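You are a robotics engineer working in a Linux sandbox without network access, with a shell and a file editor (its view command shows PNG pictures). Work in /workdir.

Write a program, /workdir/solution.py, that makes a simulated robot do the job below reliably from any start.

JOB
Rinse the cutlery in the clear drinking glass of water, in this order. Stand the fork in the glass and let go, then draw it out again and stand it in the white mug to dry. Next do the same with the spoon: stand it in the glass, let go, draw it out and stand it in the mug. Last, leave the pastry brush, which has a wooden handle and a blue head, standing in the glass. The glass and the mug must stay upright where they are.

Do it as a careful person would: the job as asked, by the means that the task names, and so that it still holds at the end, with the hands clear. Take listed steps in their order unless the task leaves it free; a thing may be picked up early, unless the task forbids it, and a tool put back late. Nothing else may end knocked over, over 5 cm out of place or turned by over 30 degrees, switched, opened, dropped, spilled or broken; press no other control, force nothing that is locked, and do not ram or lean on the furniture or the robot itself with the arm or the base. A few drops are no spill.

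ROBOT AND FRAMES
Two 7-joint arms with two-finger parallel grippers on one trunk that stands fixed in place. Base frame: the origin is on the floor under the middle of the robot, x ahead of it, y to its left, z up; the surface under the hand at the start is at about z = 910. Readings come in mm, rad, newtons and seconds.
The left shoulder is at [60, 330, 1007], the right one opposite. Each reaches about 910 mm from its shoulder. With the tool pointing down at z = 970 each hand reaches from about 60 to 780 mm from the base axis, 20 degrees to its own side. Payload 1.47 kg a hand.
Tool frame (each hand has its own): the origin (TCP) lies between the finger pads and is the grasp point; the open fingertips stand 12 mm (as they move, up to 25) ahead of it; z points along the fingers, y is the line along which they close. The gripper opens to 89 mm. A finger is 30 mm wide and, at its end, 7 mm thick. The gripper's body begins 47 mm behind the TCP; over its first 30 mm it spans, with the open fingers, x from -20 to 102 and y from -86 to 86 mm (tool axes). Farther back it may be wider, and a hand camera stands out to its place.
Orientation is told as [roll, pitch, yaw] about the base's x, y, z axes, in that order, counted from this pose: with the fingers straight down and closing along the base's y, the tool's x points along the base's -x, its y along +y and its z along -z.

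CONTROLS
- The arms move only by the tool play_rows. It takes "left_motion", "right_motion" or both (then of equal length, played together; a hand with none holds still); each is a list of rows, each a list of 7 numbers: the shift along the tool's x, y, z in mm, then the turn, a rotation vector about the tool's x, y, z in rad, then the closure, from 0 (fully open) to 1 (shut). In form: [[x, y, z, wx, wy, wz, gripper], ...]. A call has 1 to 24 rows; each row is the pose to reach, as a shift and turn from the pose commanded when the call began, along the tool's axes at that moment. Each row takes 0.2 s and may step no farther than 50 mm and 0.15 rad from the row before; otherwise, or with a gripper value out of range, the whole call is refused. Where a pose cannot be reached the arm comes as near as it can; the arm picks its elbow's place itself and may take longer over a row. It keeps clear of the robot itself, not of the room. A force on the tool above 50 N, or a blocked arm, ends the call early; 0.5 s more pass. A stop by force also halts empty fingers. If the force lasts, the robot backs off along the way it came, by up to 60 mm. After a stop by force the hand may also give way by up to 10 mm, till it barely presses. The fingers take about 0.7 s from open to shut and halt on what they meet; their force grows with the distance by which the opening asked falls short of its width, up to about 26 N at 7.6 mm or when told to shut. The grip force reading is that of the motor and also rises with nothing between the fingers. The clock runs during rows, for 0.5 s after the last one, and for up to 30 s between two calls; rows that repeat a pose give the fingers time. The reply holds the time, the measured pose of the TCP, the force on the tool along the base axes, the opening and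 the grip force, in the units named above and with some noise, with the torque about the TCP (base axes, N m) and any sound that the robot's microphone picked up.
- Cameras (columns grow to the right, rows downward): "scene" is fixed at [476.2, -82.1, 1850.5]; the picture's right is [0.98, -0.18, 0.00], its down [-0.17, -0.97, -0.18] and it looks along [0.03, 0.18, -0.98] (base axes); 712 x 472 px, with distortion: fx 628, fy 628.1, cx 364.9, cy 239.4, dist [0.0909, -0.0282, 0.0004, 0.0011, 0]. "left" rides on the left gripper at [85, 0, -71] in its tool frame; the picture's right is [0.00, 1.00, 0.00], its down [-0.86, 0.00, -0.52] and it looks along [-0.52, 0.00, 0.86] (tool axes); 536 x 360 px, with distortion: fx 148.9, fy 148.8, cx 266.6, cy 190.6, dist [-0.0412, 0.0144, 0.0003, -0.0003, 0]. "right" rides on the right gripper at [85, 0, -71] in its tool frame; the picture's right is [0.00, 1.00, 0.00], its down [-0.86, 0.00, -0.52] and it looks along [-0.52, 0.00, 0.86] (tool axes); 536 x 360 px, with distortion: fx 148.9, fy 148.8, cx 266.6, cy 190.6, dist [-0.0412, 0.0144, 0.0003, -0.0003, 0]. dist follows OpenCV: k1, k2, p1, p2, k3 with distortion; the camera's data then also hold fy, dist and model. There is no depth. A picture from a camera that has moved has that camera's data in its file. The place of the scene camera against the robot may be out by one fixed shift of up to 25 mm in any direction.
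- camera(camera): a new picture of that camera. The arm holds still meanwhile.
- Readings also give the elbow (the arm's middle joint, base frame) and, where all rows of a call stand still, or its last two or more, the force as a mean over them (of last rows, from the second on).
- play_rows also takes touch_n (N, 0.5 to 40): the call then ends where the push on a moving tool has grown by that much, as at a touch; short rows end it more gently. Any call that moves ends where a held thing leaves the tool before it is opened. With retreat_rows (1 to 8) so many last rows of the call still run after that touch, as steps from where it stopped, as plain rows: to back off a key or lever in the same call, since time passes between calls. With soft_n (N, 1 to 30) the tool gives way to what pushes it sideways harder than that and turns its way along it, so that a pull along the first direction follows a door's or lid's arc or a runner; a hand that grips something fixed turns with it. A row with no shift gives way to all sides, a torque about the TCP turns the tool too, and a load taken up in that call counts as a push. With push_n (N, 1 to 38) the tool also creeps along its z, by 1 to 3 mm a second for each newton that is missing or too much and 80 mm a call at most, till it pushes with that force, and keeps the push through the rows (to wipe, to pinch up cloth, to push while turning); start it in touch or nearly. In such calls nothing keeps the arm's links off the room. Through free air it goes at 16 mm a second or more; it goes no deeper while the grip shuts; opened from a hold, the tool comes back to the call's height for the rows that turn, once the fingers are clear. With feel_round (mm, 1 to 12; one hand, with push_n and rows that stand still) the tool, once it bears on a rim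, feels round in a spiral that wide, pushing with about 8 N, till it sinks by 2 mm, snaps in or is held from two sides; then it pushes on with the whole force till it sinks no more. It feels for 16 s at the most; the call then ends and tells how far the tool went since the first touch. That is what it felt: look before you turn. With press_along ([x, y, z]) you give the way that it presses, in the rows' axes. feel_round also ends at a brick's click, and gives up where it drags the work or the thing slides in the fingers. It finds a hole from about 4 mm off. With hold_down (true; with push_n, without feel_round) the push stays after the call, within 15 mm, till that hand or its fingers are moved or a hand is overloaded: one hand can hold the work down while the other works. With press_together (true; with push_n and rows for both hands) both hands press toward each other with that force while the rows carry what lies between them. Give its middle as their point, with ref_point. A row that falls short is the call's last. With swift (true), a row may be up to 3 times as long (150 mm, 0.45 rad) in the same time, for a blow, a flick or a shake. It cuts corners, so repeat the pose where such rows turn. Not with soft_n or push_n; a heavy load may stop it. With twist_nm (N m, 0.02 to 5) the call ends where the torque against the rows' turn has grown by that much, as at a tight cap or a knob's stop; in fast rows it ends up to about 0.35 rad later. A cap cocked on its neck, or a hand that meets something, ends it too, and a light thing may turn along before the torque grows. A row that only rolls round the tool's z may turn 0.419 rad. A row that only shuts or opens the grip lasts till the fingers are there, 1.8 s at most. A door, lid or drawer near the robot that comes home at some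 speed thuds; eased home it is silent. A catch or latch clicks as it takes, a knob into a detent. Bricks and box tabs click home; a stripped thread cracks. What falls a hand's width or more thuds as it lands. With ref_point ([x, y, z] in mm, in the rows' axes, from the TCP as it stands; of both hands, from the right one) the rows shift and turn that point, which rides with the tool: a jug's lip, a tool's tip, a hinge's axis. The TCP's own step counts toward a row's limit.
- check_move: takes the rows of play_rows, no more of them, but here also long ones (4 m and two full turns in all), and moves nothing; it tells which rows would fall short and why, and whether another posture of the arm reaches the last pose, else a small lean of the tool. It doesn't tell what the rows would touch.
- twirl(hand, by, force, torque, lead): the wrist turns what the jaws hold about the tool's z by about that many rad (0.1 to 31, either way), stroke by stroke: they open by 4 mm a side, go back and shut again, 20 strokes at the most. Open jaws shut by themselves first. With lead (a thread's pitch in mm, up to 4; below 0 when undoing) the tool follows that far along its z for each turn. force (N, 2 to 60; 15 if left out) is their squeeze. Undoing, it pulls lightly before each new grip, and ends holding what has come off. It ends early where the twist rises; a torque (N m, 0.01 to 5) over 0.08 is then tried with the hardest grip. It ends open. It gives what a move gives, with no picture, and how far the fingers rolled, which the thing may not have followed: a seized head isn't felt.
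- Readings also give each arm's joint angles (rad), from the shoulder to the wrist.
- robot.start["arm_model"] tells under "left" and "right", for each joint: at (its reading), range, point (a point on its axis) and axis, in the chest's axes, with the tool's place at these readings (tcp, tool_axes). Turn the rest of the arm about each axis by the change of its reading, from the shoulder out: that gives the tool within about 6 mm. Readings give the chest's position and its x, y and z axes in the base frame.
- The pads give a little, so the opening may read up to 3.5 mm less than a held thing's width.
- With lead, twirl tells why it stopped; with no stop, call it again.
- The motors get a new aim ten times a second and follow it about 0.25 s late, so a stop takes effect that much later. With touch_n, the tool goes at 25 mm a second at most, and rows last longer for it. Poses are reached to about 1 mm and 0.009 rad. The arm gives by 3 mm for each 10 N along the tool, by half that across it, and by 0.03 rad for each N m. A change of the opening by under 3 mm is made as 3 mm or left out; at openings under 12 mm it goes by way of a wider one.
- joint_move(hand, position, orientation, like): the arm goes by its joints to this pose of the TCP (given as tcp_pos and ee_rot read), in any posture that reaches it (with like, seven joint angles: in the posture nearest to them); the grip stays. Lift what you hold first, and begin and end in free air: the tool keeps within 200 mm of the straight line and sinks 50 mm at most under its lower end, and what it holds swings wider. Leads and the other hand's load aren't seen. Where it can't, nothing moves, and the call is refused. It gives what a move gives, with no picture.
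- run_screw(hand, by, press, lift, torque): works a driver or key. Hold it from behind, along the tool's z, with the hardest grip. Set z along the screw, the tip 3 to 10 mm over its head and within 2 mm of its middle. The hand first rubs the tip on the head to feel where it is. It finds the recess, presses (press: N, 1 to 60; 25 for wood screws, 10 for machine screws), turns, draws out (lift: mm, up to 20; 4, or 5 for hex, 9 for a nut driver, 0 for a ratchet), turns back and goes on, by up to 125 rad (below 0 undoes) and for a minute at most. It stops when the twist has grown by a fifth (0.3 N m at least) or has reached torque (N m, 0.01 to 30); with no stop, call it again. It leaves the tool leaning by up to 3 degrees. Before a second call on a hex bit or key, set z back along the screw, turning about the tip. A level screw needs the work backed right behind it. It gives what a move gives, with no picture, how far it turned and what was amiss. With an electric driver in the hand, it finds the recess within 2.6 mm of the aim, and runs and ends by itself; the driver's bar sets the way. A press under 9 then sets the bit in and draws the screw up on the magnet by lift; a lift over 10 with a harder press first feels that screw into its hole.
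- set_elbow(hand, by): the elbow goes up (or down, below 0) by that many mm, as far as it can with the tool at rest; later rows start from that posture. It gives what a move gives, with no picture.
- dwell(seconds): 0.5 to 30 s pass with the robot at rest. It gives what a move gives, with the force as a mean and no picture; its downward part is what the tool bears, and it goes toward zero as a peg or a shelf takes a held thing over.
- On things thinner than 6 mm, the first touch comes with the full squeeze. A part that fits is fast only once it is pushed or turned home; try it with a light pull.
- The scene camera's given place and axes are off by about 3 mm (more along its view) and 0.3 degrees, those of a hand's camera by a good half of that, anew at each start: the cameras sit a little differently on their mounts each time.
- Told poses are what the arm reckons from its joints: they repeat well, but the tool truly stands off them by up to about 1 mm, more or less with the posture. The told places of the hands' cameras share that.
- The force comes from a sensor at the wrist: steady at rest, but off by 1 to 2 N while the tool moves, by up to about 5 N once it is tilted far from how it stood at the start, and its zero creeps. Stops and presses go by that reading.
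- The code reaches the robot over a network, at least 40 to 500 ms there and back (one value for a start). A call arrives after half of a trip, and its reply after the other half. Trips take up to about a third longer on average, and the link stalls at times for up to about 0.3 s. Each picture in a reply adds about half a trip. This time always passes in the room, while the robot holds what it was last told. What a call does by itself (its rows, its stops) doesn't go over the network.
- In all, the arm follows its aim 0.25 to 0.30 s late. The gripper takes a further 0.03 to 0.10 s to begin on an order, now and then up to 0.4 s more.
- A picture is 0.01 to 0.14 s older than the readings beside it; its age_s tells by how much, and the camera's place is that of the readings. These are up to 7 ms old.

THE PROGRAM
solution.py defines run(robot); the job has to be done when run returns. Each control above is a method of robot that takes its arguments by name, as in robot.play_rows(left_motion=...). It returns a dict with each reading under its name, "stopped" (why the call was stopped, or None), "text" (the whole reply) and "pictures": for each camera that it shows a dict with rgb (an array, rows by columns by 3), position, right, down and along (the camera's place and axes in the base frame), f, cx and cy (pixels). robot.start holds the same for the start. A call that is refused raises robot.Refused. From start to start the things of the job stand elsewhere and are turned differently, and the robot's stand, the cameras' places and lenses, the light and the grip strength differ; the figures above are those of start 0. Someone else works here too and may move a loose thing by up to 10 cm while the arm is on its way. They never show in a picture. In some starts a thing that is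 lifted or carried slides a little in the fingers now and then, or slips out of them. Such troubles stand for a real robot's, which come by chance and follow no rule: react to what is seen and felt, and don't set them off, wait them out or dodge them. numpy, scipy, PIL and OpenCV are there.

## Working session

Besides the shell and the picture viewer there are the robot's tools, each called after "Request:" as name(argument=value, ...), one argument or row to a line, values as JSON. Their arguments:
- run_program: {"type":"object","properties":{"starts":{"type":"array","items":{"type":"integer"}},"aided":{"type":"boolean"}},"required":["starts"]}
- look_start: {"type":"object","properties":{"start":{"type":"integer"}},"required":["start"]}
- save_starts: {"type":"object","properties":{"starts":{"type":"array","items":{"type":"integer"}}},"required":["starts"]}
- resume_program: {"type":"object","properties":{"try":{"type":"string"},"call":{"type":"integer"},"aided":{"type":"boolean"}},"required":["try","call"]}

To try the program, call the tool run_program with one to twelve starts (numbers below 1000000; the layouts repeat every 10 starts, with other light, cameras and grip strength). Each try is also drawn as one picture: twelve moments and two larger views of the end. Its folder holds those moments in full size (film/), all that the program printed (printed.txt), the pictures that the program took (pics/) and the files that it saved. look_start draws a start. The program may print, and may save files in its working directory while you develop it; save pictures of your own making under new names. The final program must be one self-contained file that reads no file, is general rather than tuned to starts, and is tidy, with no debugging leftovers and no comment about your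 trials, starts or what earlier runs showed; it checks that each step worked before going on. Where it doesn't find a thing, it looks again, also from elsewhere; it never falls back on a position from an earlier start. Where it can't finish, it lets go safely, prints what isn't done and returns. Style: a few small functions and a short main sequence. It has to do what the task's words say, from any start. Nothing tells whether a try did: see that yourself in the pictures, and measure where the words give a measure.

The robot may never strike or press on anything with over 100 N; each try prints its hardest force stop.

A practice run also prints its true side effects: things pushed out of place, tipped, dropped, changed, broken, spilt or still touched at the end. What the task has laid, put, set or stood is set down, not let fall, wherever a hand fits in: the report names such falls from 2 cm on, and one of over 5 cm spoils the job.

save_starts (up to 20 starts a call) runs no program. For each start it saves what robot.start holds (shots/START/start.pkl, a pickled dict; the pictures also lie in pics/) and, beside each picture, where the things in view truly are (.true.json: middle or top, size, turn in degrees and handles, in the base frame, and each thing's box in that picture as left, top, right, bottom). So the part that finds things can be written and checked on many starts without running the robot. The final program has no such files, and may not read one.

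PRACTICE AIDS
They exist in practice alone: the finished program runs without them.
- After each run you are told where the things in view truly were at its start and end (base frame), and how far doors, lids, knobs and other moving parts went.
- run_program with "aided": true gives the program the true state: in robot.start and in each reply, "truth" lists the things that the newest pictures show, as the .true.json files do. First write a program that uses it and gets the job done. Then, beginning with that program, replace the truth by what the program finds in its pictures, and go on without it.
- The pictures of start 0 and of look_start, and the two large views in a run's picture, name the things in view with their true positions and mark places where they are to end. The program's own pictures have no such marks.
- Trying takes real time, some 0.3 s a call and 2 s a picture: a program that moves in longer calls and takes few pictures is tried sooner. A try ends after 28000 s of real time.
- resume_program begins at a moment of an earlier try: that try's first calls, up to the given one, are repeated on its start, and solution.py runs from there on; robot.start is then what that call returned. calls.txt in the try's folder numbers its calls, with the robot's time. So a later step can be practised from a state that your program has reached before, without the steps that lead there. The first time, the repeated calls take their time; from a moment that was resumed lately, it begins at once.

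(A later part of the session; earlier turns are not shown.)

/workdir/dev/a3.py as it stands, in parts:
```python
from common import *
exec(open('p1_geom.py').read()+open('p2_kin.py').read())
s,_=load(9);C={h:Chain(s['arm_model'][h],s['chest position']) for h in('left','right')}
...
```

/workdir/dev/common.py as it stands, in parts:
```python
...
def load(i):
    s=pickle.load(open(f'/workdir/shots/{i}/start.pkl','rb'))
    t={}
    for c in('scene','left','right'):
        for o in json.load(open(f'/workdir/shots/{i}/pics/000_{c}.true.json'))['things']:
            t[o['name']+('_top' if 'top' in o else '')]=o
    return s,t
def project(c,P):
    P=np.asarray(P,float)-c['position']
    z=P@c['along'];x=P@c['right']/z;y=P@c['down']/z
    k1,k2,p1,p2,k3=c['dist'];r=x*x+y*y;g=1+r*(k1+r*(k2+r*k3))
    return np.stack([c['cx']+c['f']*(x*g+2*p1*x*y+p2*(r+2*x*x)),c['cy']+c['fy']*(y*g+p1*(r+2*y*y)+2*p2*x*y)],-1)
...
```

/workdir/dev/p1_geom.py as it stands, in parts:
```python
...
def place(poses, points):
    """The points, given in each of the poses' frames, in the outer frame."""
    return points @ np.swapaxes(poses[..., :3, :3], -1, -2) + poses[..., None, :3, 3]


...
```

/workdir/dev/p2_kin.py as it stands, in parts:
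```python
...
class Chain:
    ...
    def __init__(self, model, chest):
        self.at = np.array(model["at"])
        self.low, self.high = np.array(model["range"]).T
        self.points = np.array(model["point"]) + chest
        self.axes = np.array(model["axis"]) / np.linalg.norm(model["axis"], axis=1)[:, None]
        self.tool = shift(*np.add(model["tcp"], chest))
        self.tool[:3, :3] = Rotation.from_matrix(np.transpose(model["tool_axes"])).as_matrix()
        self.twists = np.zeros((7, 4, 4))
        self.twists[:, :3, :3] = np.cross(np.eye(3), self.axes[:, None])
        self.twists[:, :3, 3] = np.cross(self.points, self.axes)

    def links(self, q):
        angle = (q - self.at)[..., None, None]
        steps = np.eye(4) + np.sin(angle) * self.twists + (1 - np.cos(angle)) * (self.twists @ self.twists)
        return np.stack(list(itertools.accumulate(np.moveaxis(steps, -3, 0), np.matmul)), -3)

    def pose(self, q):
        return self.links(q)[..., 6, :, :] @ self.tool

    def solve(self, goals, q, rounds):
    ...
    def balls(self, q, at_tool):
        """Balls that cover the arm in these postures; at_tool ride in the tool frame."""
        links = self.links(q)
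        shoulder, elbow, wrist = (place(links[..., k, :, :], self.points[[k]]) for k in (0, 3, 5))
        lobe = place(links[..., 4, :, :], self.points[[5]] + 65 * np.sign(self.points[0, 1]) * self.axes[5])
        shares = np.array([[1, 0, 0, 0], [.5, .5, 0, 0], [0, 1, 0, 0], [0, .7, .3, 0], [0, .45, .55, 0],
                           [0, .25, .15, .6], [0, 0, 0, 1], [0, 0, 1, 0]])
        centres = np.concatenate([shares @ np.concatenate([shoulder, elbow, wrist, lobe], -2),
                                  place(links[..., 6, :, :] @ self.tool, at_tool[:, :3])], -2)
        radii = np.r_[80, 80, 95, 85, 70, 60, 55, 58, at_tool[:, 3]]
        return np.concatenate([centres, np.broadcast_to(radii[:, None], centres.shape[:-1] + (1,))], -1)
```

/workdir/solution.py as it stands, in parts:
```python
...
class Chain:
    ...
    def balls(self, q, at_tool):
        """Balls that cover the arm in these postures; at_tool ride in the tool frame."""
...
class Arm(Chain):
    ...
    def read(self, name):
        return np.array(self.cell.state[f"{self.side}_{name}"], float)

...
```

```bash
cd /workdir; cat dev/p6_job.py; cat dev/common.py dev/sheet.py dev/fake.py
```

```text
# ---------------------------------------------------------------- the work place

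class Cell:
    """The robot and what it knows of the things around it."""

    def __init__(self, robot):
        self.robot, self.state = robot, robot.start
        self.random = np.random.default_rng(0)
        self.left, self.right = Arm(self, "left"), Arm(self, "right")
        self.fork, self.spoon, self.brush, self.glass, self.mug = make_things()
        self.utensils, self.vessels = (self.fork, self.spoon, self.brush), (self.glass, self.mug)

    def known_vessels(self):
        return [v for v in self.vessels if v.centre is not None]

    def loose_balls(self, but=None):
        found = [u.balls_at(u.pose) for u in self.utensils if u.pose is not None and u is not but]
        return np.vstack(found + [(0, 0, 0, 1)])

    def balls_around(self, arm):
        return np.vstack([self.loose_balls(), self.other(arm).body()])

    def other(self, arm):
        return self.right if arm is self.left else self.left

    def astray(self, points):
        """How far carried things are from the low air over the middle of the counter."""
        return np.linalg.norm(points - np.clip(points, (460, -60, 0), (800, 130, 1080)), axis=-1)


def park(arm):
    side = np.sign(arm.points[0, 1])
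    ways = [[aimed((250, side * 330, 1190), -side * heading, 25)] * 2 for heading in (30, 45)]
    arm.travel(arm.choose(ways, [0, 1], arm.riding(), arm.cell.loose_balls())[1][0])


# ---------------------------------------------------------------- taking from the counter

def lying_level(pose):
    return shift(*pose[:2, 3], COUNTER) @ turn("Z", bearing(pose[:3, 0]))


def counter_grips(utensil):
    """Tool poses with the fingertips on the counter astride the utensil, and how little each is liked."""
    for along, pitch, roll, camera in itertools.product((0, -12, 10, -30, -45), (0, -10, 10, -20, 20), (0, -8, 8), (0, 180)):
        grip = lying_level(utensil.pose) @ shift(utensil.neck + along) @ turn("YXZ", pitch, roll, camera) @ TOOL_DOWN
        grip = grip @ shift(z=-17)
        tips = place(grip, np.array([(x, y, 25.0) for x in (-15, 15) for y in (-20, 20)]))
        yield shift(z=COUNTER - tips[:, 2].min()) @ grip, abs(along) / 8 + (pitch / 12) ** 2 + abs(roll) / 5


def plan_pick(arm, utensil):
    grips, dislike = zip(*counter_grips(utensil))
    ways = [[shift(z=25) @ grip @ shift(z=-95), shift(z=12) @ grip, grip, shift(z=110) @ grip] for grip in grips]
    best, postures = arm.choose(ways, dislike, hand_balls(utensil.width(utensil.neck) + 22), arm.cell.loose_balls(utensil), {"counter"})
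    return ways[best], postures


def pick(arm, utensil):
    cell = arm.cell
    way, postures = plan_pick(arm, utensil)
    park(cell.other(arm))
    arm.grip(utensil.width(utensil.neck) + 22)
    arm.travel(postures[0])
    see_lying(cell, utensil, arm)
    arm.move(shift(z=50) @ way[2])
    see_lying(cell, utensil, arm)
    arm.move(shift(z=8) @ way[2])
    if not arm.move(shift(z=-5) @ way[2], step=0.8, touch=3):
        raise Trouble("the fingers did not meet the counter")
    width = arm.grip(0)
    debug("picked", width, arm.read("tcp_pos"), way[2][:3, 3].round(1))
    if width < 2:
        raise Trouble(f"the fingers missed the {utensil.name}")
    take(arm, utensil, utensil.pose)
    see_held(cell, arm, [arm])
    arm.move(way[3], step=15)
    see_held(cell, arm, [arm])


def take(arm, utensil, pose):
    """Note that the shut fingers hold the utensil, which they have centred."""
    hold = inverse(arm.tcp) @ pose
    hold = turn("Z", -np.degrees(np.arcsin(hold[1, 0])) * np.sign(hold[0, 0])) @ hold if abs(hold[0, 0]) > 0.7 else hold
    hold[1, 3] = 0
    arm.load, arm.hold, utensil.pose, utensil.vessel = utensil, hold, None, None


def let_go(arm, opening):
    utensil, arm.load = arm.load, None
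    utensil.pose = arm.tcp @ arm.hold
    arm.grip(opening)


# ---------------------------------------------------------------- from hand to hand

def handle_grip(utensil, slant=25, roll=0):
    """Tool pose, in the utensil's frame, that takes the end of the handle from behind."""
    return shift(*utensil.at(utensil.along[0] + 19)) @ turn("XYZ", roll, 90 - slant, 180) @ shift(z=-4)


def hand_over(giver, taker):
    cell, utensil = giver.cell, giver.load
    flip = 0 if giver.hold[2, 2] < 0 else 180
    grip = handle_grip(utensil, 25, flip)
    offers, dislike = [], []
    for x, y, z, heading, slope in itertools.product((440, 490, 540), (-20, 40, 100), (1030, 1070, 1120, 1170), (-60, -80, -100), (40, 55)):
        offers.append(shift(x, y, z) @ turn("ZYX", heading, slope, flip))
        dislike.append(abs(x - 490) / 40 + abs(y - 40) / 60 + (z - 1030) / 50)
    offers = np.array(offers)
    taking = np.stack([offers @ grip @ shift(z=-80), offers @ grip, shift(z=40) @ offers @ grip], 1)
    giving = np.stack([offers @ inverse(giver.hold), offers @ inverse(giver.hold) @ shift(z=-70)], 1)
    postures, fine = taker.follow(taking, 0.0)
    fine &= clearance(taker.balls(postures, hand_balls(45)), cell.known_vessels(), cell.loose_balls()).min(1) > 25
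    fine &= np.minimum(postures - taker.low, taker.high - postures).min((1, 2)) > 0.3
    best, giver_postures = giver.choose(giving, np.array(dislike) + 1000 * ~fine, giver.riding(), cell.loose_balls())
    giver.travel(giver_postures[0])
    taker.grip(45)
    taker.travel(postures[best, 0])
    see_held(cell, giver, [giver, taker])
    pose = giver.tcp @ giver.hold
    taker.move(pose @ grip @ shift(z=-50), pose @ grip, step=15)
    width = taker.grip(0)
    debug("handed", width, taker.read("force"), giver.read("force"))
    if width < 2:
        raise Trouble(f"the {taker.side} hand missed the {utensil.name}")
    let_go(giver, 40)
    take(taker, utensil, utensil.pose)
    giver.move(giver.tcp @ shift(z=-70))
    see_held(cell, taker, [giver, taker])
    taker.move(shift(z=40) @ taker.tcp)


# ---------------------------------------------------------------- into and out of a vessel

def leaning(utensil, vessel, lean, face, margin):
    """Pose on the floor of a vessel at the origin, head toward its +x wall; and the gap left at the rim."""
    pose = turn("YX", 90 - lean, face)
    points = place(pose, utensil.skin)
    points[:, 2] += (rise := vessel.floor - points[:, 2].min())
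    inside = points[points[:, 2] < vessel.rim + 2]
    reach = np.sqrt(vessel.bore(inside[:, 2]) ** 2 - inside[:, 1] ** 2)
    ahead = (reach - inside[:, 0]).min() - margin
    return shift(ahead, 0, rise) @ pose, (reach + inside[:, 0] + ahead).min()


def way_in(utensil, vessel, lean, face):
    """Poses of the utensil over the rim, on the floor, and leant to the rim, for a vessel at the origin."""
    spare = leaning(utensil, vessel, lean, face, 0)[1]
    down = leaning(utensil, vessel, lean, face, np.clip(0.3 * spare, 4, 10))[0]
    rest = max(angle for angle in range(10, 55) if leaning(utensil, vessel, angle, face, 2.5)[1] > 2.5)
    over = shift(z=vessel.rim - vessel.floor + 15) @ down
    over[0, 3] -= place(over, utensil.spine[-8:]).mean(0)[0]
    return np.array([over, down, shift(z=1) @ leaning(utensil, vessel, rest, face, 2.5)[0]])


def plan_stand(arm, vessel):
    cell, utensil = arm.cell, arm.load
    ways, dislike = [], []
    for lean, face in itertools.product((15, 21, 27), (0, 180)):
        way = way_in(utensil, vessel, lean, face)
        for heading in range(-180, 180, 10):
            ways.append(turn("Z", heading) @ way)
            dislike.append(abs(lean - 18) / 6 + face / 90 + abs(heading + 20) / 40)
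    tools = shift(*vessel.centre) @ np.array(ways) @ inverse(arm.hold)
    tools = np.concatenate([shift(z=15) @ tools[:, :1], tools[:, 1:], tools[:, 2:] @ shift(z=-70)], 1)
    best, postures = arm.choose(tools, dislike, hand_balls(36), cell.loose_balls())
    return ways[best], postures


def watch(arm, vessel, busy):
    """Bring the hand's camera to see, from the side, the other arm work at a vessel."""
    cell = arm.cell
    target = np.r_[vessel.centre, vessel.rim + 20]
    worker = cell.other(arm)
    facing = bearing(worker.pose(busy[-1])[:3, 2])
    ways, dislike = [], []
    for heading, distance, rise in itertools.product(range(0, 140, 15), (200, 250, 310, 380), (25, 38, 50)):
        ways.append([aimed(target, heading, 90 - rise) @ shift(z=-distance) @ turn("Y", 10) @ shift(-85, 0, 71)] * 2)
        dislike.append(distance / 60 + 5 * np.cos(np.radians(heading - facing)) ** 2 + abs(rise - 35) / 15)
    others = np.vstack([cell.loose_balls(), worker.balls(busy[::3], hand_balls(45)).reshape(-1, 4)])
    return arm.choose(ways, dislike, hand_balls(40), others)[1][0]


def stand(arm, vessel):
    cell, utensil, helper = arm.cell, arm.load, arm.cell.other(arm)
    way, postures = plan_stand(arm, vessel)
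    lookout = watch(helper, vessel, postures)
    try:
        arm.travel(postures[0])
    except Trouble as trouble:
        debug("detour", trouble)
        park(helper)
        arm.travel(postures[0])
    helper.travel(lookout)
    see_held(cell, arm, [arm, helper])
    over, down, rest = shift(*vessel.centre) @ way @ inverse(arm.hold)
    arm.move(over, shift(z=12) @ down, step=10)
    touched = arm.move(shift(z=-4) @ down, step=0.7, touch=2.5)
    rise = arm.tcp[2, 3] - down[2, 3]
    debug("floor", touched, round(rise, 1), arm.read("force"))
    see_held(cell, arm, [arm, helper])
    arm.move(shift(z=rise + 1.5) @ down, shift(z=rise) @ rest, step=6)
    see_held(cell, arm, [arm, helper])
    let_go(arm, 36)
    utensil.vessel = vessel
    arm.move(arm.tcp @ shift(z=-70), step=15)
    see_standing(cell, utensil, [arm, helper])
    return over, down


def draw_out(arm, utensil, back):
    cell = arm.cell
    arm.grip(45)
    arm.move(utensil.pose @ handle_grip(utensil), step=12)
    width = arm.grip(0)
    debug("regrip", width, arm.read("force"))
    if width < 2:
        raise Trouble(f"the fingers missed the {utensil.name}")
    take(arm, utensil, utensil.pose)
    arm.move(shift(z=8) @ back[1], back[0], shift(z=15) @ back[0], step=10)
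    see_held(cell, arm, [arm, cell.other(arm)])


def run(robot):
    cell = Cell(robot)
    try:
        see_scene(cell)
        park(cell.left)
        park(cell.right)
        see_scene(cell)
        for utensil in cell.utensils:
            pick(cell.right, utensil)
            hand_over(cell.right, cell.left)
            back = stand(cell.left, cell.glass)
            if utensil is not cell.brush:
                draw_out(cell.left, utensil, back)
                stand(cell.left, cell.mug)
            park(cell.right)
            park(cell.left)
            see_scene(cell)
    except Trouble as trouble:
        print("not done:", trouble)
        snap(cell, "fail", None, None, ["scene", "left", "right"])
    finish(cell)
import pickle,json,numpy as np,cv2
def load(i):
    s=pickle.load(open(f'/workdir/shots/{i}/start.pkl','rb'))
    t={}
    for c in('scene','left','right'):
        for o in json.load(open(f'/workdir/shots/{i}/pics/000_{c}.true.json'))['things']:
            t[o['name']+('_top' if 'top' in o else '')]=o
    return s,t
def project(c,P):
    P=np.asarray(P,float)-c['position']
    z=P@c['along'];x=P@c['right']/z;y=P@c['down']/z
    k1,k2,p1,p2,k3=c['dist'];r=x*x+y*y;g=1+r*(k1+r*(k2+r*k3))
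    return np.stack([c['cx']+c['f']*(x*g+2*p1*x*y+p2*(r+2*x*x)),c['cy']+c['fy']*(y*g+p1*(r+2*y*y)+2*p2*x*y)],-1)
def ray(c,uv):
    K=np.array([[c['f'],0,c['cx']],[0,c['fy'],c['cy']],[0,0,1]])
    n=cv2.undistortPointsIter(np.asarray(uv,float).reshape(-1,1,2),K,np.array(c['dist'],float),None,None,(3,50,1e-9)).reshape(-1,2)
    return n[:,:1]*c['right']+n[:,1:]*c['down']+c['along']
def patch(c,o,u,v,us,vs):
    U,V=np.meshgrid(us,vs)
    p=project(c,np.asarray(o)+U[...,None]*u+V[...,None]*v).astype(np.float32)
    return cv2.remap(c['rgb'],p[...,0],p[...,1],cv2.INTER_CUBIC)
import sys,pickle,cv2,numpy as np
log=pickle.load(open(sys.argv[1],'rb')); sel=sys.argv[2].split(',') ; sc=float(sys.argv[3]) if len(sys.argv)>3 else 1; nc=int(sys.argv[4]) if len(sys.argv)>4 else 3
ims=[]
for s in sel:
    for e in log:
        if f'{e[0]}:{e[1]}'==s or e[0]==s or s=='all':
            im=cv2.resize(e[2]['rgb'],(int(536*sc),int(360*sc)),interpolation=cv2.INTER_CUBIC); cv2.putText(im,f'{e[0]}:{e[1]}',(5,15),0,.5,(255,255,0)); ims.append(im)
while len(ims)%nc: ims.append(ims[0]*0)
cv2.imwrite('/tmp/s.png',np.vstack([np.hstack(ims[i:i+nc]) for i in range(0,len(ims),nc)])[...,::-1])
# kinematic stand-in for the robot, to check the planning offline
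import sys,time,json,pickle,numpy as np
from common import load
src=open('../solution.py').read(); M={}; exec(src,M)
class Fake:
    class Refused(Exception): pass
    def __init__(s,i):
        s.start,t=load(i); s.truth=list(t.values()); s.C={h:M['Chain'](s.start['arm_model'][h],s.start['chest position']) for h in('left','right')}
        s.q={h:np.array(s.start[h+'_joint angles']) for h in s.C}; s.w={h:89 for h in s.C}; s.n=0
    def st(s,stop=None):
        r={'stopped':stop,'clock':0,'truth':s.truth,'pictures':s.start['pictures']}; s.n+=1
        for h in s.C:
            T=s.C[h].pose(s.q[h]); r[h+'_tcp_pos']=T[:3,3].round(1); r[h+'_ee_rot']=M['Rotation'].from_matrix((T@M['TOOL_DOWN'])[:3,:3]).as_euler('xyz'); r[h+'_joint angles']=s.q[h]; r[h+'_gripper_width']=max(s.w[h],9); r[h+'_force']=[0,0,0]
        return r
    def camera(s,camera): return s.st()
    def joint_move(s,hand,position,orientation,like): s.q[hand]=np.array(like); return s.st()
    def play_rows(s,left_motion=None,right_motion=None,touch_n=None):
        h='left' if left_motion else 'right'; rows=np.array(left_motion or right_motion); T=s.C[h].pose(s.q[h])
        for r in rows[:len(rows)*2//3 if touch_n else None]:
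            D=M['shift'](*r[:3]); D[:3,:3]=M['Rotation'].from_rotvec(r[3:6]).as_matrix(); s.q[h]=s.C[h].solve((T@D)[None],s.q[h][None],8)[0][0]; s.w[h]=89*(1-r[6])
        return s.st('as much as was asked' if touch_n else None)
if __name__=='__main__':
  M['finish']=lambda c:0
  for i in map(int,sys.argv[1:]):
    t=time.time(); f=Fake(i); print('== start',i); M['run'](f); print('calls',f.n,'cpu',round(time.time()-t,1))
```

```bash
cd /workdir/runs/005_start19; ls . film | head -60; cat printed.txt; tail -15 calls.txt
```

```text
.:
calls.txt
film
film.png
log.pkl
pics
printed.txt
solution.py

film:
00_0s.png
01_6s.png
02_14s.png
03_27s.png
04_39s.png
05_51s.png
06_70s.png
07_81s.png
08_95s.png
09_107s.png
10_123s.png
11_129s.png
left chose 0 of 2 cost 0.0 room 50 [-0.41 -1.12 -0.03  2.27  0.33  1.72 -0.86] [-0.41 -1.12 -0.03  2.27  0.33  1.72 -0.86]
right chose 0 of 2 cost 0.0 room 51 [-0.41 -1.12 -0.03  2.27  0.33  1.72 -0.85] [-0.41 -1.12 -0.03  2.27  0.33  1.72 -0.85]
right chose 1 of 150 cost 0.4 room 41 [ 0.83  0.72 -0.    0.76  0.    1.66 -0.88] [ 0.83  0.69 -0.    0.83  0.    1.62 -0.88]
left chose 0 of 2 cost 0.0 room 50 [-0.41 -1.12 -0.03  2.27  0.33  1.72 -0.86] [-0.41 -1.12 -0.03  2.27  0.33  1.72 -0.86]
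right route 2 lack 0 room 36
  [2 18s] lying fork true [491.0, 150.0, 921.0] 98.0 0 [910.0, 932.0] mine [491. 150. 921.] 98 0 glass [635.0, 173.0, 922.0] mug [800.0, -76.0, 917.0]
  [3 20s] lying fork true [491.0, 150.0, 921.0] 98.0 0 [910.0, 932.0] mine [491. 150. 921.] 98 0 glass [635.0, 173.0, 922.0] mug [800.0, -76.0, 917.0]
picked 7.9 [491.5 145.5 935. ] [491.7 145.  935. ]
  [4 27s] held fork true [491.0, 150.0, 921.0] 98.0 0 [910.0, 932.0] mine [491. 150. 921.] 98 0 glass [635.0, 173.0, 922.0] mug [800.0, -76.0, 917.0]
  [5 29s] held fork true [492.0, 149.0, 1031.0] 98.0 0 [1020.0, 1042.0] mine [ 492.  149. 1031.] 98 0 glass [635.0, 173.0, 922.0] mug [800.0, -76.0, 917.0]
right chose 98 of 216 cost 0.0 room 39 [0.4  0.1  0.06 1.84 0.75 1.11 1.54] [0.34 0.05 0.01 1.75 0.72 1.29 1.56]
right route 2 lack 0 room 42
  [7 42s] held fork true [492.0, 33.0, 1038.0] -81.0 40 [967.0, 1109.0] mine [ 492.   32. 1039.] -80 40 glass [635.0, 173.0, 922.0] mug [800.0, -76.0, 917.0]
handed 11.2 [0.1 0.8 0. ] [ 0.8 -0.2 -0.6]
  [9 51s] held fork true [492.0, 33.0, 1038.0] -80.0 40 [967.0, 1109.0] mine [ 493.   33. 1039.] -80 40 glass [635.0, 173.0, 922.0] mug [800.0, -76.0, 917.0]
left chose 16 of 216 cost 0.5 room 42 [ 0.24 -0.26  0.    1.94  0.09  0.77 -0.15] [ 0.29 -0.61 -0.03  2.65  0.29  0.16 -0.35]
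right chose 49 of 120 cost 3.7 room 73 [ 0.57  0.13  0.06  2.01  1.66  0.37 -1.88] [ 0.57  0.13  0.06  2.01  1.66  0.37 -1.88]
left route 8 lack 0 room 20
  [11 66s] held fork true [611.0, 182.0, 1123.0] -18.0 75 [1025.0, 1220.0] mine [ 611.  181. 1123.] -20 75 glass [635.0, 173.0, 922.0] mug [800.0, -76.0, 917.0]
floor True 1.7 [0.  0.8 0.8]
  [13 74s] held fork true [620.0, 178.0, 1014.0] -18.0 75 [917.0, 1111.0] mine [ 621.  178. 1015.] -20 75 glass [635.0, 173.0, 922.0] mug [800.0, -76.0, 917.0]
  [15 77s] held fork true [604.0, 184.0, 1003.0] -19.0 61 [913.0, 1094.0] mine [ 605.  184. 1004.] -20 60 glass [635.0, 173.0, 922.0] mug [800.0, -76.0, 917.0]
  [17 81s] standing fork true [606.0, 184.0, 1000.0] -19.0 58 [912.0, 1088.0] mine [ 605.  184. 1004.] -20 60 glass [635.0, 173.0, 922.0] mug [800.0, -76.0, 917.0]
regrip 11.2 [ 0.6  0.5 -0.3]
  [19 91s] held fork true [611.0, 182.0, 1119.0] -19.0 73 [1022.0, 1215.0] mine [ 611.  182. 1122.] -19 76 glass [635.0, 173.0, 922.0] mug [800.0, -76.0, 917.0]
left chose 160 of 216 cost 1.5 room 28 [ 0.6   0.42 -0.07  1.29 -0.26  0.55  0.36] [ 0.71  0.29 -0.2   1.7  -0.41  0.26  0.55]
right chose 6 of 120 cost 10.3 room 31 [ 0.31 -0.12  0.29  2.31 -1.99  0.62  2.29] [ 0.31 -0.12  0.29  2.31 -1.99  0.62  2.29]
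left route 5 lack 2 room 19
  [21 107s] held fork true [761.0, -61.0, 1114.0] -19.0 60 [1024.0, 1204.0] mine [ 760.  -61. 1118.] -20 63 glass [635.0, 173.0, 922.0] mug [800.0, -76.0, 917.0]
floor True 2.5 [0.5 0.5 0.1]
  [23 116s] held fork true [778.0, -68.0, 998.0] -20.0 60 [908.0, 1088.0] mine [ 777.  -68. 1002.] -20 63 glass [635.0, 173.0, 922.0] mug None
  [25 119s] held fork true [777.0, -68.0, 998.0] -20.0 60 [908.0, 1087.0] mine [ 776.  -68. 1002.] -20 62 glass [635.0, 173.0, 922.0] mug None
  [27 123s] standing fork true [779.0, -69.0, 998.0] -19.0 60 [908.0, 1088.0] mine [ 776.  -68. 1002.] -20 62 glass [635.0, 173.0, 922.0] mug None
right chose 0 of 2 cost 0.0 room 51 [-0.41 -1.12 -0.03  2.27  0.33  1.72 -0.85] [-0.41 -1.12 -0.03  2.27  0.33  1.72 -0.85]
right route 2 lack 0 room 31
not done: stopped (right hand): the arm was blocked; the commanded pose is now the measured one
75 116.3 s camera
76 116.6 s camera
77 118.6 s play_rows
78 118.8 s camera
79 119.1 s camera
80 121.0 s play_rows
81 123.0 s play_rows
82 123.2 s camera
83 123.5 s camera
84 125.4 s joint_move
85 127.0 s joint_move
86 128.3 s joint_move
87 128.5 s camera
88 128.8 s camera
89 129.1 s camera
```

```bash
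cd /workdir/dev; python sheet.py ../runs/005_start19/log.pkl fail 1.3 2 && echo ok
```

```text
ok
```

View /tmp/s.png

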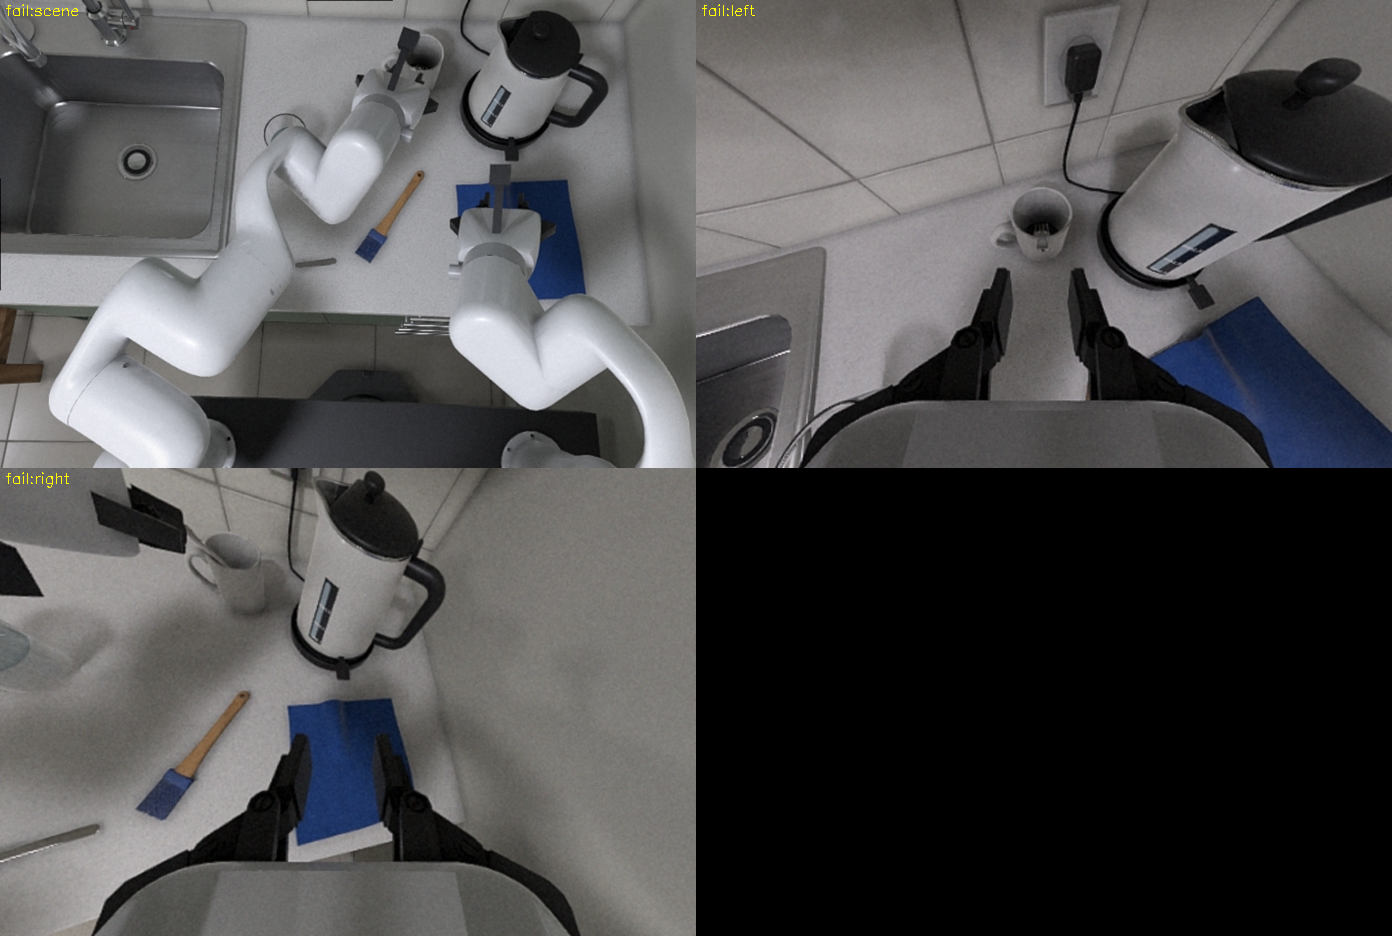

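View /workdir/runs/005_start19/film.png

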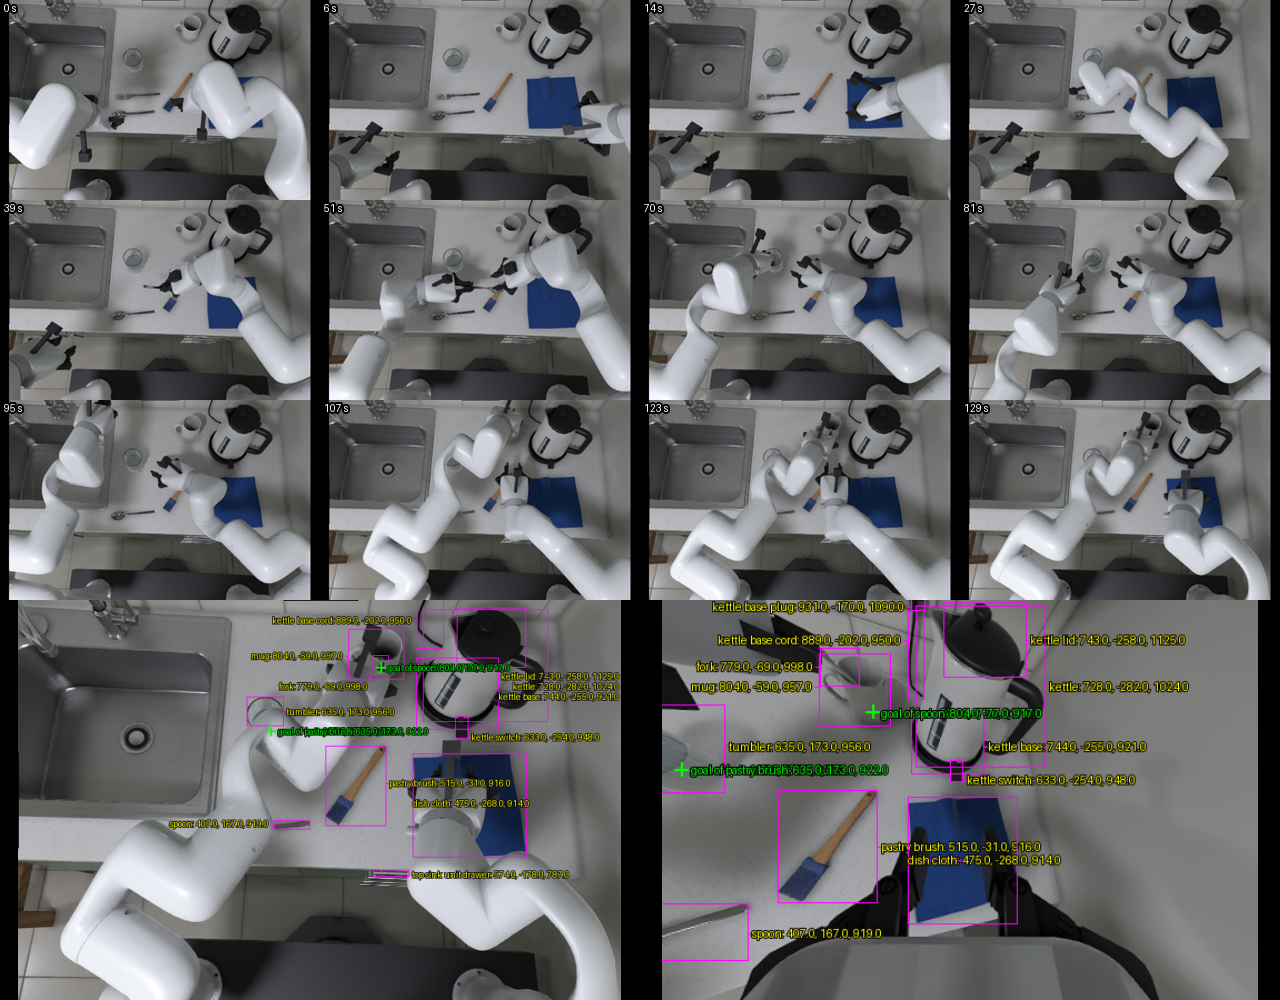

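```bash
cd /workdir/dev; cat > ov.py <<'EOF'
import sys,pickle,cv2,numpy as np
from common import *
src=open('../solution.py').read(); M={}; exec(src,M)
log=pickle.load(open(sys.argv[1],'rb')); e=log[int(sys.argv[2])]; s,_=load(int(sys.argv[3]))
c=e[2]; st=e[3]['state']; im=cv2.resize(c['rgb'],None,fx=2,fy=2,interpolation=cv2.INTER_CUBIC)
for h in('left','right'):
    C=M['Chain'](s['arm_model'][h],s['chest position']); q=np.array(st[h+'_joint angles']); print(h,q)
    B=C.balls(q,M['hand_balls'](st[h+'_gripper_width'])); print(B[:8].round())
    for b in B:
        p=project(c,b[:3]); d=(b[:3]-c['position'])@c['along']
        if d>0: cv2.circle(im,(int(p[0]*2),int(p[1]*2)),int(2*c['f']*b[3]/d),(255,0,0),1)
for y in(-400,-450,-500,-550,-600):
    p=project(c,np.array([[x,y,910] for x in range(340,960,20)]))*2
    cv2.polylines(im,[p.astype(np.int32)],0,(0,255,0)); cv2.putText(im,str(y),tuple(p[5].astype(int)),0,.4,(0,255,0))
cv2.imwrite('/tmp/s.png',im[...,::-1])
EOF
python ov.py ../runs/005_start19/log.pkl -3 19; python - <<'EOF'
import pickle
log=pickle.load(open('/workdir/runs/005_start19/log.pkl','rb'))
print(log[-3][3]['state']['text'] if 'text' in log[-3][3]['state'] else log[-3][3]['state'].keys())
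EOF
```

```text
left [ 0.731  0.293 -0.223  1.693 -0.368  0.267  0.513]
[[  60.  330. 1007.   80.]
 [ 114.  290. 1140.   80.]
 [ 167.  249. 1273.   95.]
 [ 258.  199. 1253.   85.]
 [ 333.  157. 1237.   70.]
 [ 416.  152. 1239.   60.]
 [ 506.  129. 1233.   55.]
 [ 469.   82. 1208.   58.]]
right [ 0.586 -0.552  0.077  2.306 -0.815  1.03   0.942]
[[  60. -330. 1007.   80.]
 [  13. -359. 1145.   80.]
 [ -33. -387. 1284.   95.]
 [  50. -323. 1288.   85.]
 [ 120. -270. 1291.   70.]
 [ 195. -244. 1323.   60.]
 [ 278. -203. 1345.   55.]
 [ 245. -174. 1297.   58.]]
clock: 128.3
left_tcp_pos: [679.9, -32.5, 1111.5]
left_ee_rot: [0.002, 0.923, 2.798]
left_force: [0.4, 0.5, -0.5]
left_ft_torque: [-0.06, -0.01, -0.06]
left_gripper_width: 36.3
left_grip_force: 0.2
left_joint angles: [0.731, 0.293, -0.223, 1.693, -0.368, 0.267, 0.513]
left_elbow: [167.9, 249.0, 1273.1]
right_tcp_pos: [458.4, -176.6, 1151.3]
right_ee_rot: [0.427, 0.782, -2.937]
right_force: [0.2, 0.0, 0.4]
right_ft_torque: [0.02, 0.06, 0.0]
right_gripper_width: 39.6
right_grip_force: 0.0
right_joint angles: [0.586, -0.552, 0.077, 2.306, -0.815, 1.03, 0.942]
right_elbow: [-33.0, -386.9, 1284.0]
the right forearm leant on something, up to 29 N
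chest position: [-0.1, 0.2, 1006.9]
chest axes: [[1.0, 0.0, 0.0], [0.0, 1.0, -0.0004], [0.0, 0.0004, 1.0]]
stops so far: 1
stopped (right hand): the arm was blocked; the commanded pose is now the measured one
```

View /tmp/s.png

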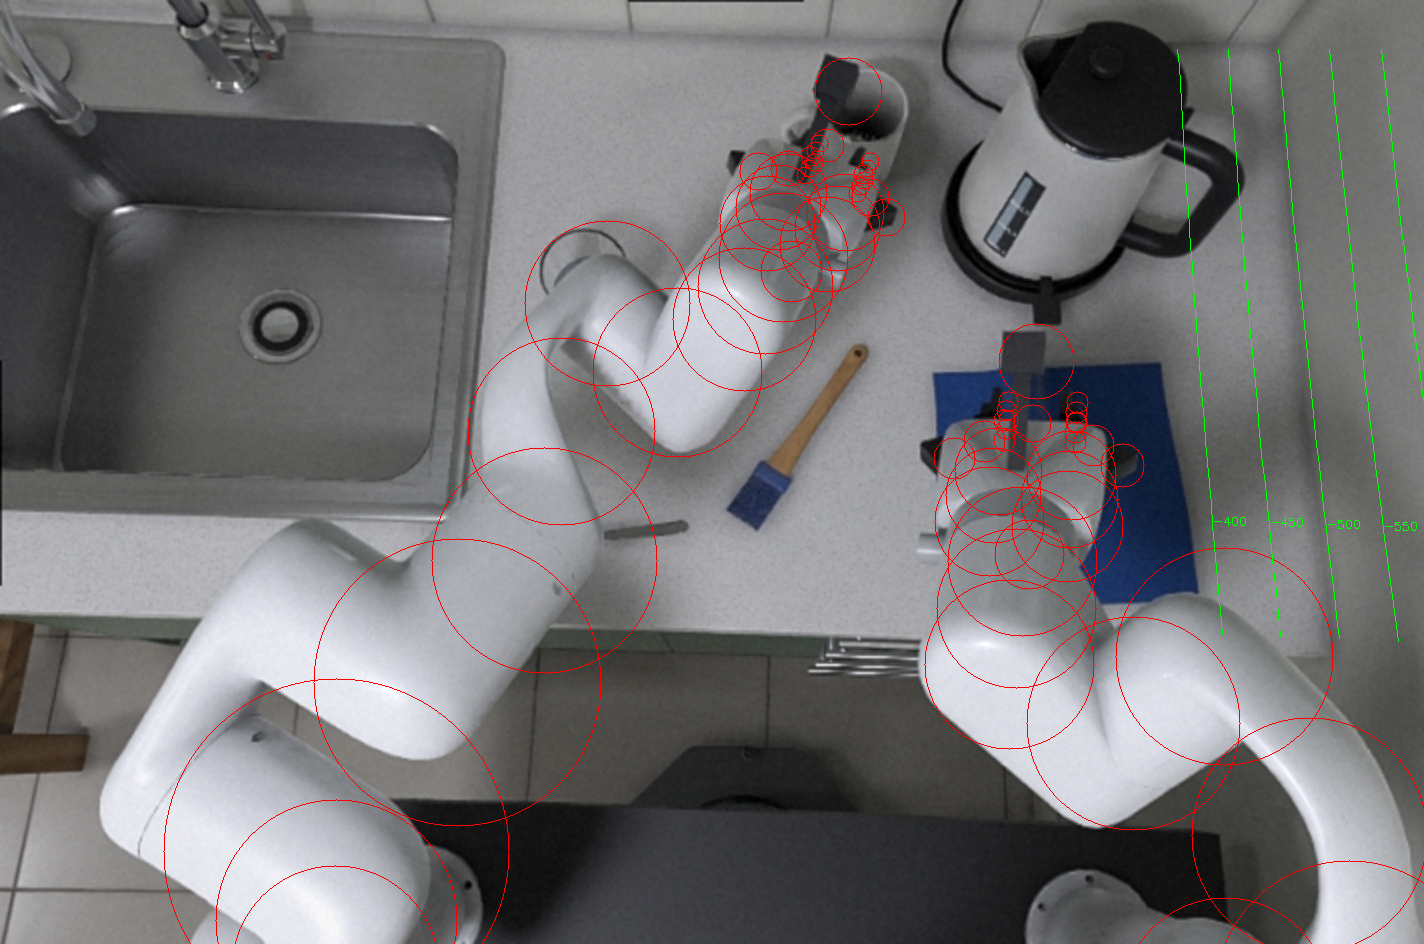

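```bash
cd /workdir/dev; python - <<'EOF'
from common import *
np.set_printoptions(suppress=True,precision=2)
s,t=load(19)
for h in('left','right'):
    m=s['arm_model'][h]
    for k in m: print(h,k,np.array(m[k]).round(2).tolist())
for i in range(10):
    s,t=load(i)
    print(i, t.get('kettle base',{}).get('centre'), s['right_elbow'], s['right_tcp_pos'], s['left_tcp_pos'], np.round(s['right_joint angles'],2))
EOF
```

```text
left at [1.01, -0.59, -0.35, 1.8, -0.2, 1.89, -2.49]
left range [[-3.05, 3.05], [-2.02, 2.06], [-3.05, 3.05], [-0.05, 3.16], [-3.05, 3.05], [-1.66, 3.11], [-3.05, 3.05]]
left point [[60.0, 330.0, 0.0], [60.0, 330.0, 0.0], [-26.8, 466.7, 244.2], [10.3, 441.5, 271.5], [259.8, 271.3, 450.6], [259.8, 271.3, 450.6], [320.5, 225.1, 353.8]]
left axis [[0.0, 0.0, -1.0], [0.84, 0.54, 0.0], [0.3, -0.47, -0.83], [0.64, 0.74, -0.19], [-0.76, 0.57, -0.31], [0.6, 0.8, -0.0], [-0.0, 0.0, 1.0]]Traceback (most recent call last):
  File "<stdin>", line 6, in <module>
numpy._core._exceptions._UFuncOutputCastingError: Cannot cast ufunc 'multiply' output from dtype('float64') to dtype('bool') with casting rule 'same_kind'
```

```bash
cd /workdir/dev; python - <<'EOF'
from common import *
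np.set_printoptions(suppress=True,precision=2)
s,t=load(19)
for h in('left','right'):
    m=s['arm_model'][h]
    for k in m: print(h,k,m[k])
for i in range(10):
    s,t=load(i)
    print(i, t.get('kettle base',{}).get('centre'), s['right_elbow'], s['right_tcp_pos'], s['left_tcp_pos'], np.round(s['right_joint angles'],2))
EOF
```

```text
left at [1.00514, -0.58556, -0.34697, 1.80467, -0.19844, 1.886, -2.49408]
left range [[-3.05433, 3.05433], [-2.02458, 2.05949], [-3.05433, 3.05433], [-0.05236, 3.15905], [-3.05433, 3.05433], [-1.65806, 3.10669], [-3.05433, 3.05433]]
left point [[60.0, 330.0, 0.0], [60.0, 330.0, 0.0], [-26.8, 466.7, 244.2], [10.3, 441.5, 271.5], [259.8, 271.3, 450.6], [259.8, 271.3, 450.6], [320.5, 225.1, 353.8]]
left axis [[0.0, 0.0, -1.0], [0.8443, 0.5359, 0.0], [0.2962, -0.4666, -0.8334], [0.6421, 0.7432, -0.1879], [-0.7565, 0.5746, -0.3124], [0.605, 0.7962, -0.0006], [-0.0017, 0.002, 1.0]]
left slides [False, False, False, False, False, False, False]
left tcp [320.7, 224.8, 204.0]
left tool_axes [[-1.0, 0.0022, -0.0017], [0.0022, 1.0, -0.002], [0.0017, -0.002, -1.0]]
right at [0.59847, -0.13422, 0.06493, 1.54985, 0.0082, 1.72596, -2.47715]
right range [[-3.05433, 3.05433], [-2.02458, 2.05949], [-3.05433, 3.05433], [-0.05236, 3.15905], [-3.05433, 3.05433], [-1.65806, 3.10669], [-3.05433, 3.05433]]
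right point [[60.0, -330.0, 0.0], [60.0, -330.0, 0.0], [27.6, -352.1, 290.4], [68.6, -320.0, 297.4], [325.2, -118.3, 426.8], [325.2, -118.3, 426.8], [385.1, -71.5, 329.8]]
right axis [[0.0, 0.0, 1.0], [-0.5634, 0.8262, 0.0], [-0.1106, -0.0754, 0.991], [-0.6153, 0.7882, -0.0087], [0.778, 0.609, 0.1543], [-0.6163, 0.7875, -0.0006], [0.0003, -0.0006, -1.0]]
right slides [False, False, False, False, False, False, False]
right tcp [385.1, -71.6, 180.0]
right tool_axes [[-1.0, 0.0004, -0.0003], [0.0004, 1.0, -0.0006], [0.0003, -0.0006, -1.0]]
0 None [49.9, -371.0, 1302.0] [373.5, -118.1, 1163.9] [363.0, 147.5, 1191.0] [ 0.97 -0.3  -0.3   1.77 -0.09  1.66 -2.46]
1 None [38.1, -438.9, 1282.8] [341.7, -190.9, 1188.9] [376.0, 111.1, 1214.0] [ 1.17 -0.54 -0.44  1.83 -0.23  1.8  -2.41]
2 None [71.1, -317.9, 1304.1] [385.2, -72.8, 1196.4] [375.5, 271.0, 1141.2] [ 0.58 -0.12  0.08  1.51  0.01  1.76 -2.48]
3 None [60.1, -333.2, 1305.0] [381.7, -88.8, 1184.4] [307.3, 645.0, 1135.1] [ 0.69 -0.18 -0.04  1.61 -0.01  1.72 -2.49]
4 None [77.1, -315.3, 1303.9] [385.9, -66.5, 1200.3] [326.9, 214.7, 1206.3] [ 0.63 -0.1   0.04  1.48  0.    1.77 -2.46]
5 None [39.9, -343.2, 1303.9] [310.3, -79.7, 1237.1] [395.3, 241.2, 1159.7] [ 0.72 -0.26  0.05  1.51  0.01  1.89 -2.37]
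6 None [46.2, -392.2, 1298.1] [368.6, -132.4, 1143.6] [327.0, 214.5, 1232.1] [ 1.05 -0.37 -0.36  1.87 -0.13  1.62 -2.44]
7 None [59.0, -344.1, 1304.1] [375.8, -111.1, 1209.2] [333.8, 204.7, 1150.0] [ 0.82 -0.21 -0.17  1.55 -0.04  1.79 -2.5 ]
8 None [46.0, -390.9, 1297.8] [366.3, -139.3, 1166.9] [366.1, 140.2, 1217.3] [ 1.04 -0.37 -0.36  1.8  -0.13  1.69 -2.45]
9 None [66.1, -329.1, 1305.1] [378.3, -100.9, 1221.2] [324.4, 219.4, 1228.6] [ 0.68 -0.16 -0.05  1.47 -0.01  1.83 -2.51]
```

```bash
cd /workdir/dev; python - <<'EOF'
import re
s=open('p2_kin.py').read()
s=s.replace('''        self.twists[:, :3, 3] = np.cross(self.points, self.axes)
''','''        self.twists[:, :3, 3] = np.cross(self.points, self.axes)
        shoulder, top, elbow, wrist = self.points[[0, 2, 3, 5]]
        upper, fore = top - shoulder, self.axes[4] * ((wrist - elbow) @ self.axes[4])
        out_elbow, out_wrist = np.sign(shoulder[1]) * self.axes[[3, 5]]
        cover = [(1, shoulder, 80), (1, shoulder + 0.45 * upper, 65), (2, shoulder + 0.75 * upper + 50 * out_elbow, 65),
                 (2, elbow + 95 * out_elbow, 62), (3, elbow + 15 * out_elbow, 65), (3, wrist - 0.8 * fore, 65),
                 (4, wrist - 0.52 * fore + 15 * out_wrist, 58), (4, wrist - 0.26 * fore + 70 * out_wrist, 50),
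                 (4, wrist + 65 * out_wrist, 55), (5, wrist, 56)]
        self.cover_links, self.cover_points, self.cover_radii = (np.array(column) for column in zip(*cover))
''')
a=s.index("        shoulder, elbow, wrist = (place(links")
b=s.index("        return np.concatenate([centres, np.broadcast")
s=s[:a]+'''        centres = np.concatenate([place(links[..., self.cover_links, :, :], self.cover_points[:, None])[..., 0, :],
                                  place(links[..., 6, :, :] @ self.tool, at_tool[:, :3])], -2)
        radii = np.r_[self.cover_radii, at_tool[:, 3]]
'''+s[b:]
open('p2_kin.py','w').write(s)
EOF
cat > build.sh <<'EOF'
cd /workdir/dev; cat p1_geom.py p2_kin.py p3_things.py p4_arm.py ${1:-p5_aided.py} p6_job.py > ../solution.py
EOF
sh build.sh
cat > ov2.py <<'EOF'
import sys,pickle,cv2,numpy as np
from common import *
src=open('../solution.py').read(); M={}; exec(src,M)
out=[]
log=pickle.load(open('../runs/005_start19/log.pkl','rb'))
items=[(log[-3][2],log[-3][3]['state'],load(19)[0]),(log[1][2],log[1][3]['state'],load(19)[0])]+[(load(i)[0]['pictures']['scene'],load(i)[0],load(i)[0]) for i in (0,3,7,11)]
for c,st,s in items:
  im=c['rgb'].copy()
  for h in('left','right'):
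    C=M['Chain'](s['arm_model'][h],s['chest position']); q=np.array(st[h+'_joint angles'])
    B=C.balls(q,M['hand_balls'](st[h+'_gripper_width']))
    for b in B[:16]:
        p=project(c,b[:3]); d=(b[:3]-c['position'])@c['along']
        if d>0: cv2.circle(im,(int(p[0]),int(p[1])),int(c['f']*b[3]/d),(255,0,0),1)
  out.append(cv2.resize(im,(712,472)))
cv2.imwrite('/tmp/s.png',np.vstack([np.hstack(out[i:i+2]) for i in (0,2,4)])[...,::-1])
EOF
python ov2.py && echo ok
```

```text
ok
```

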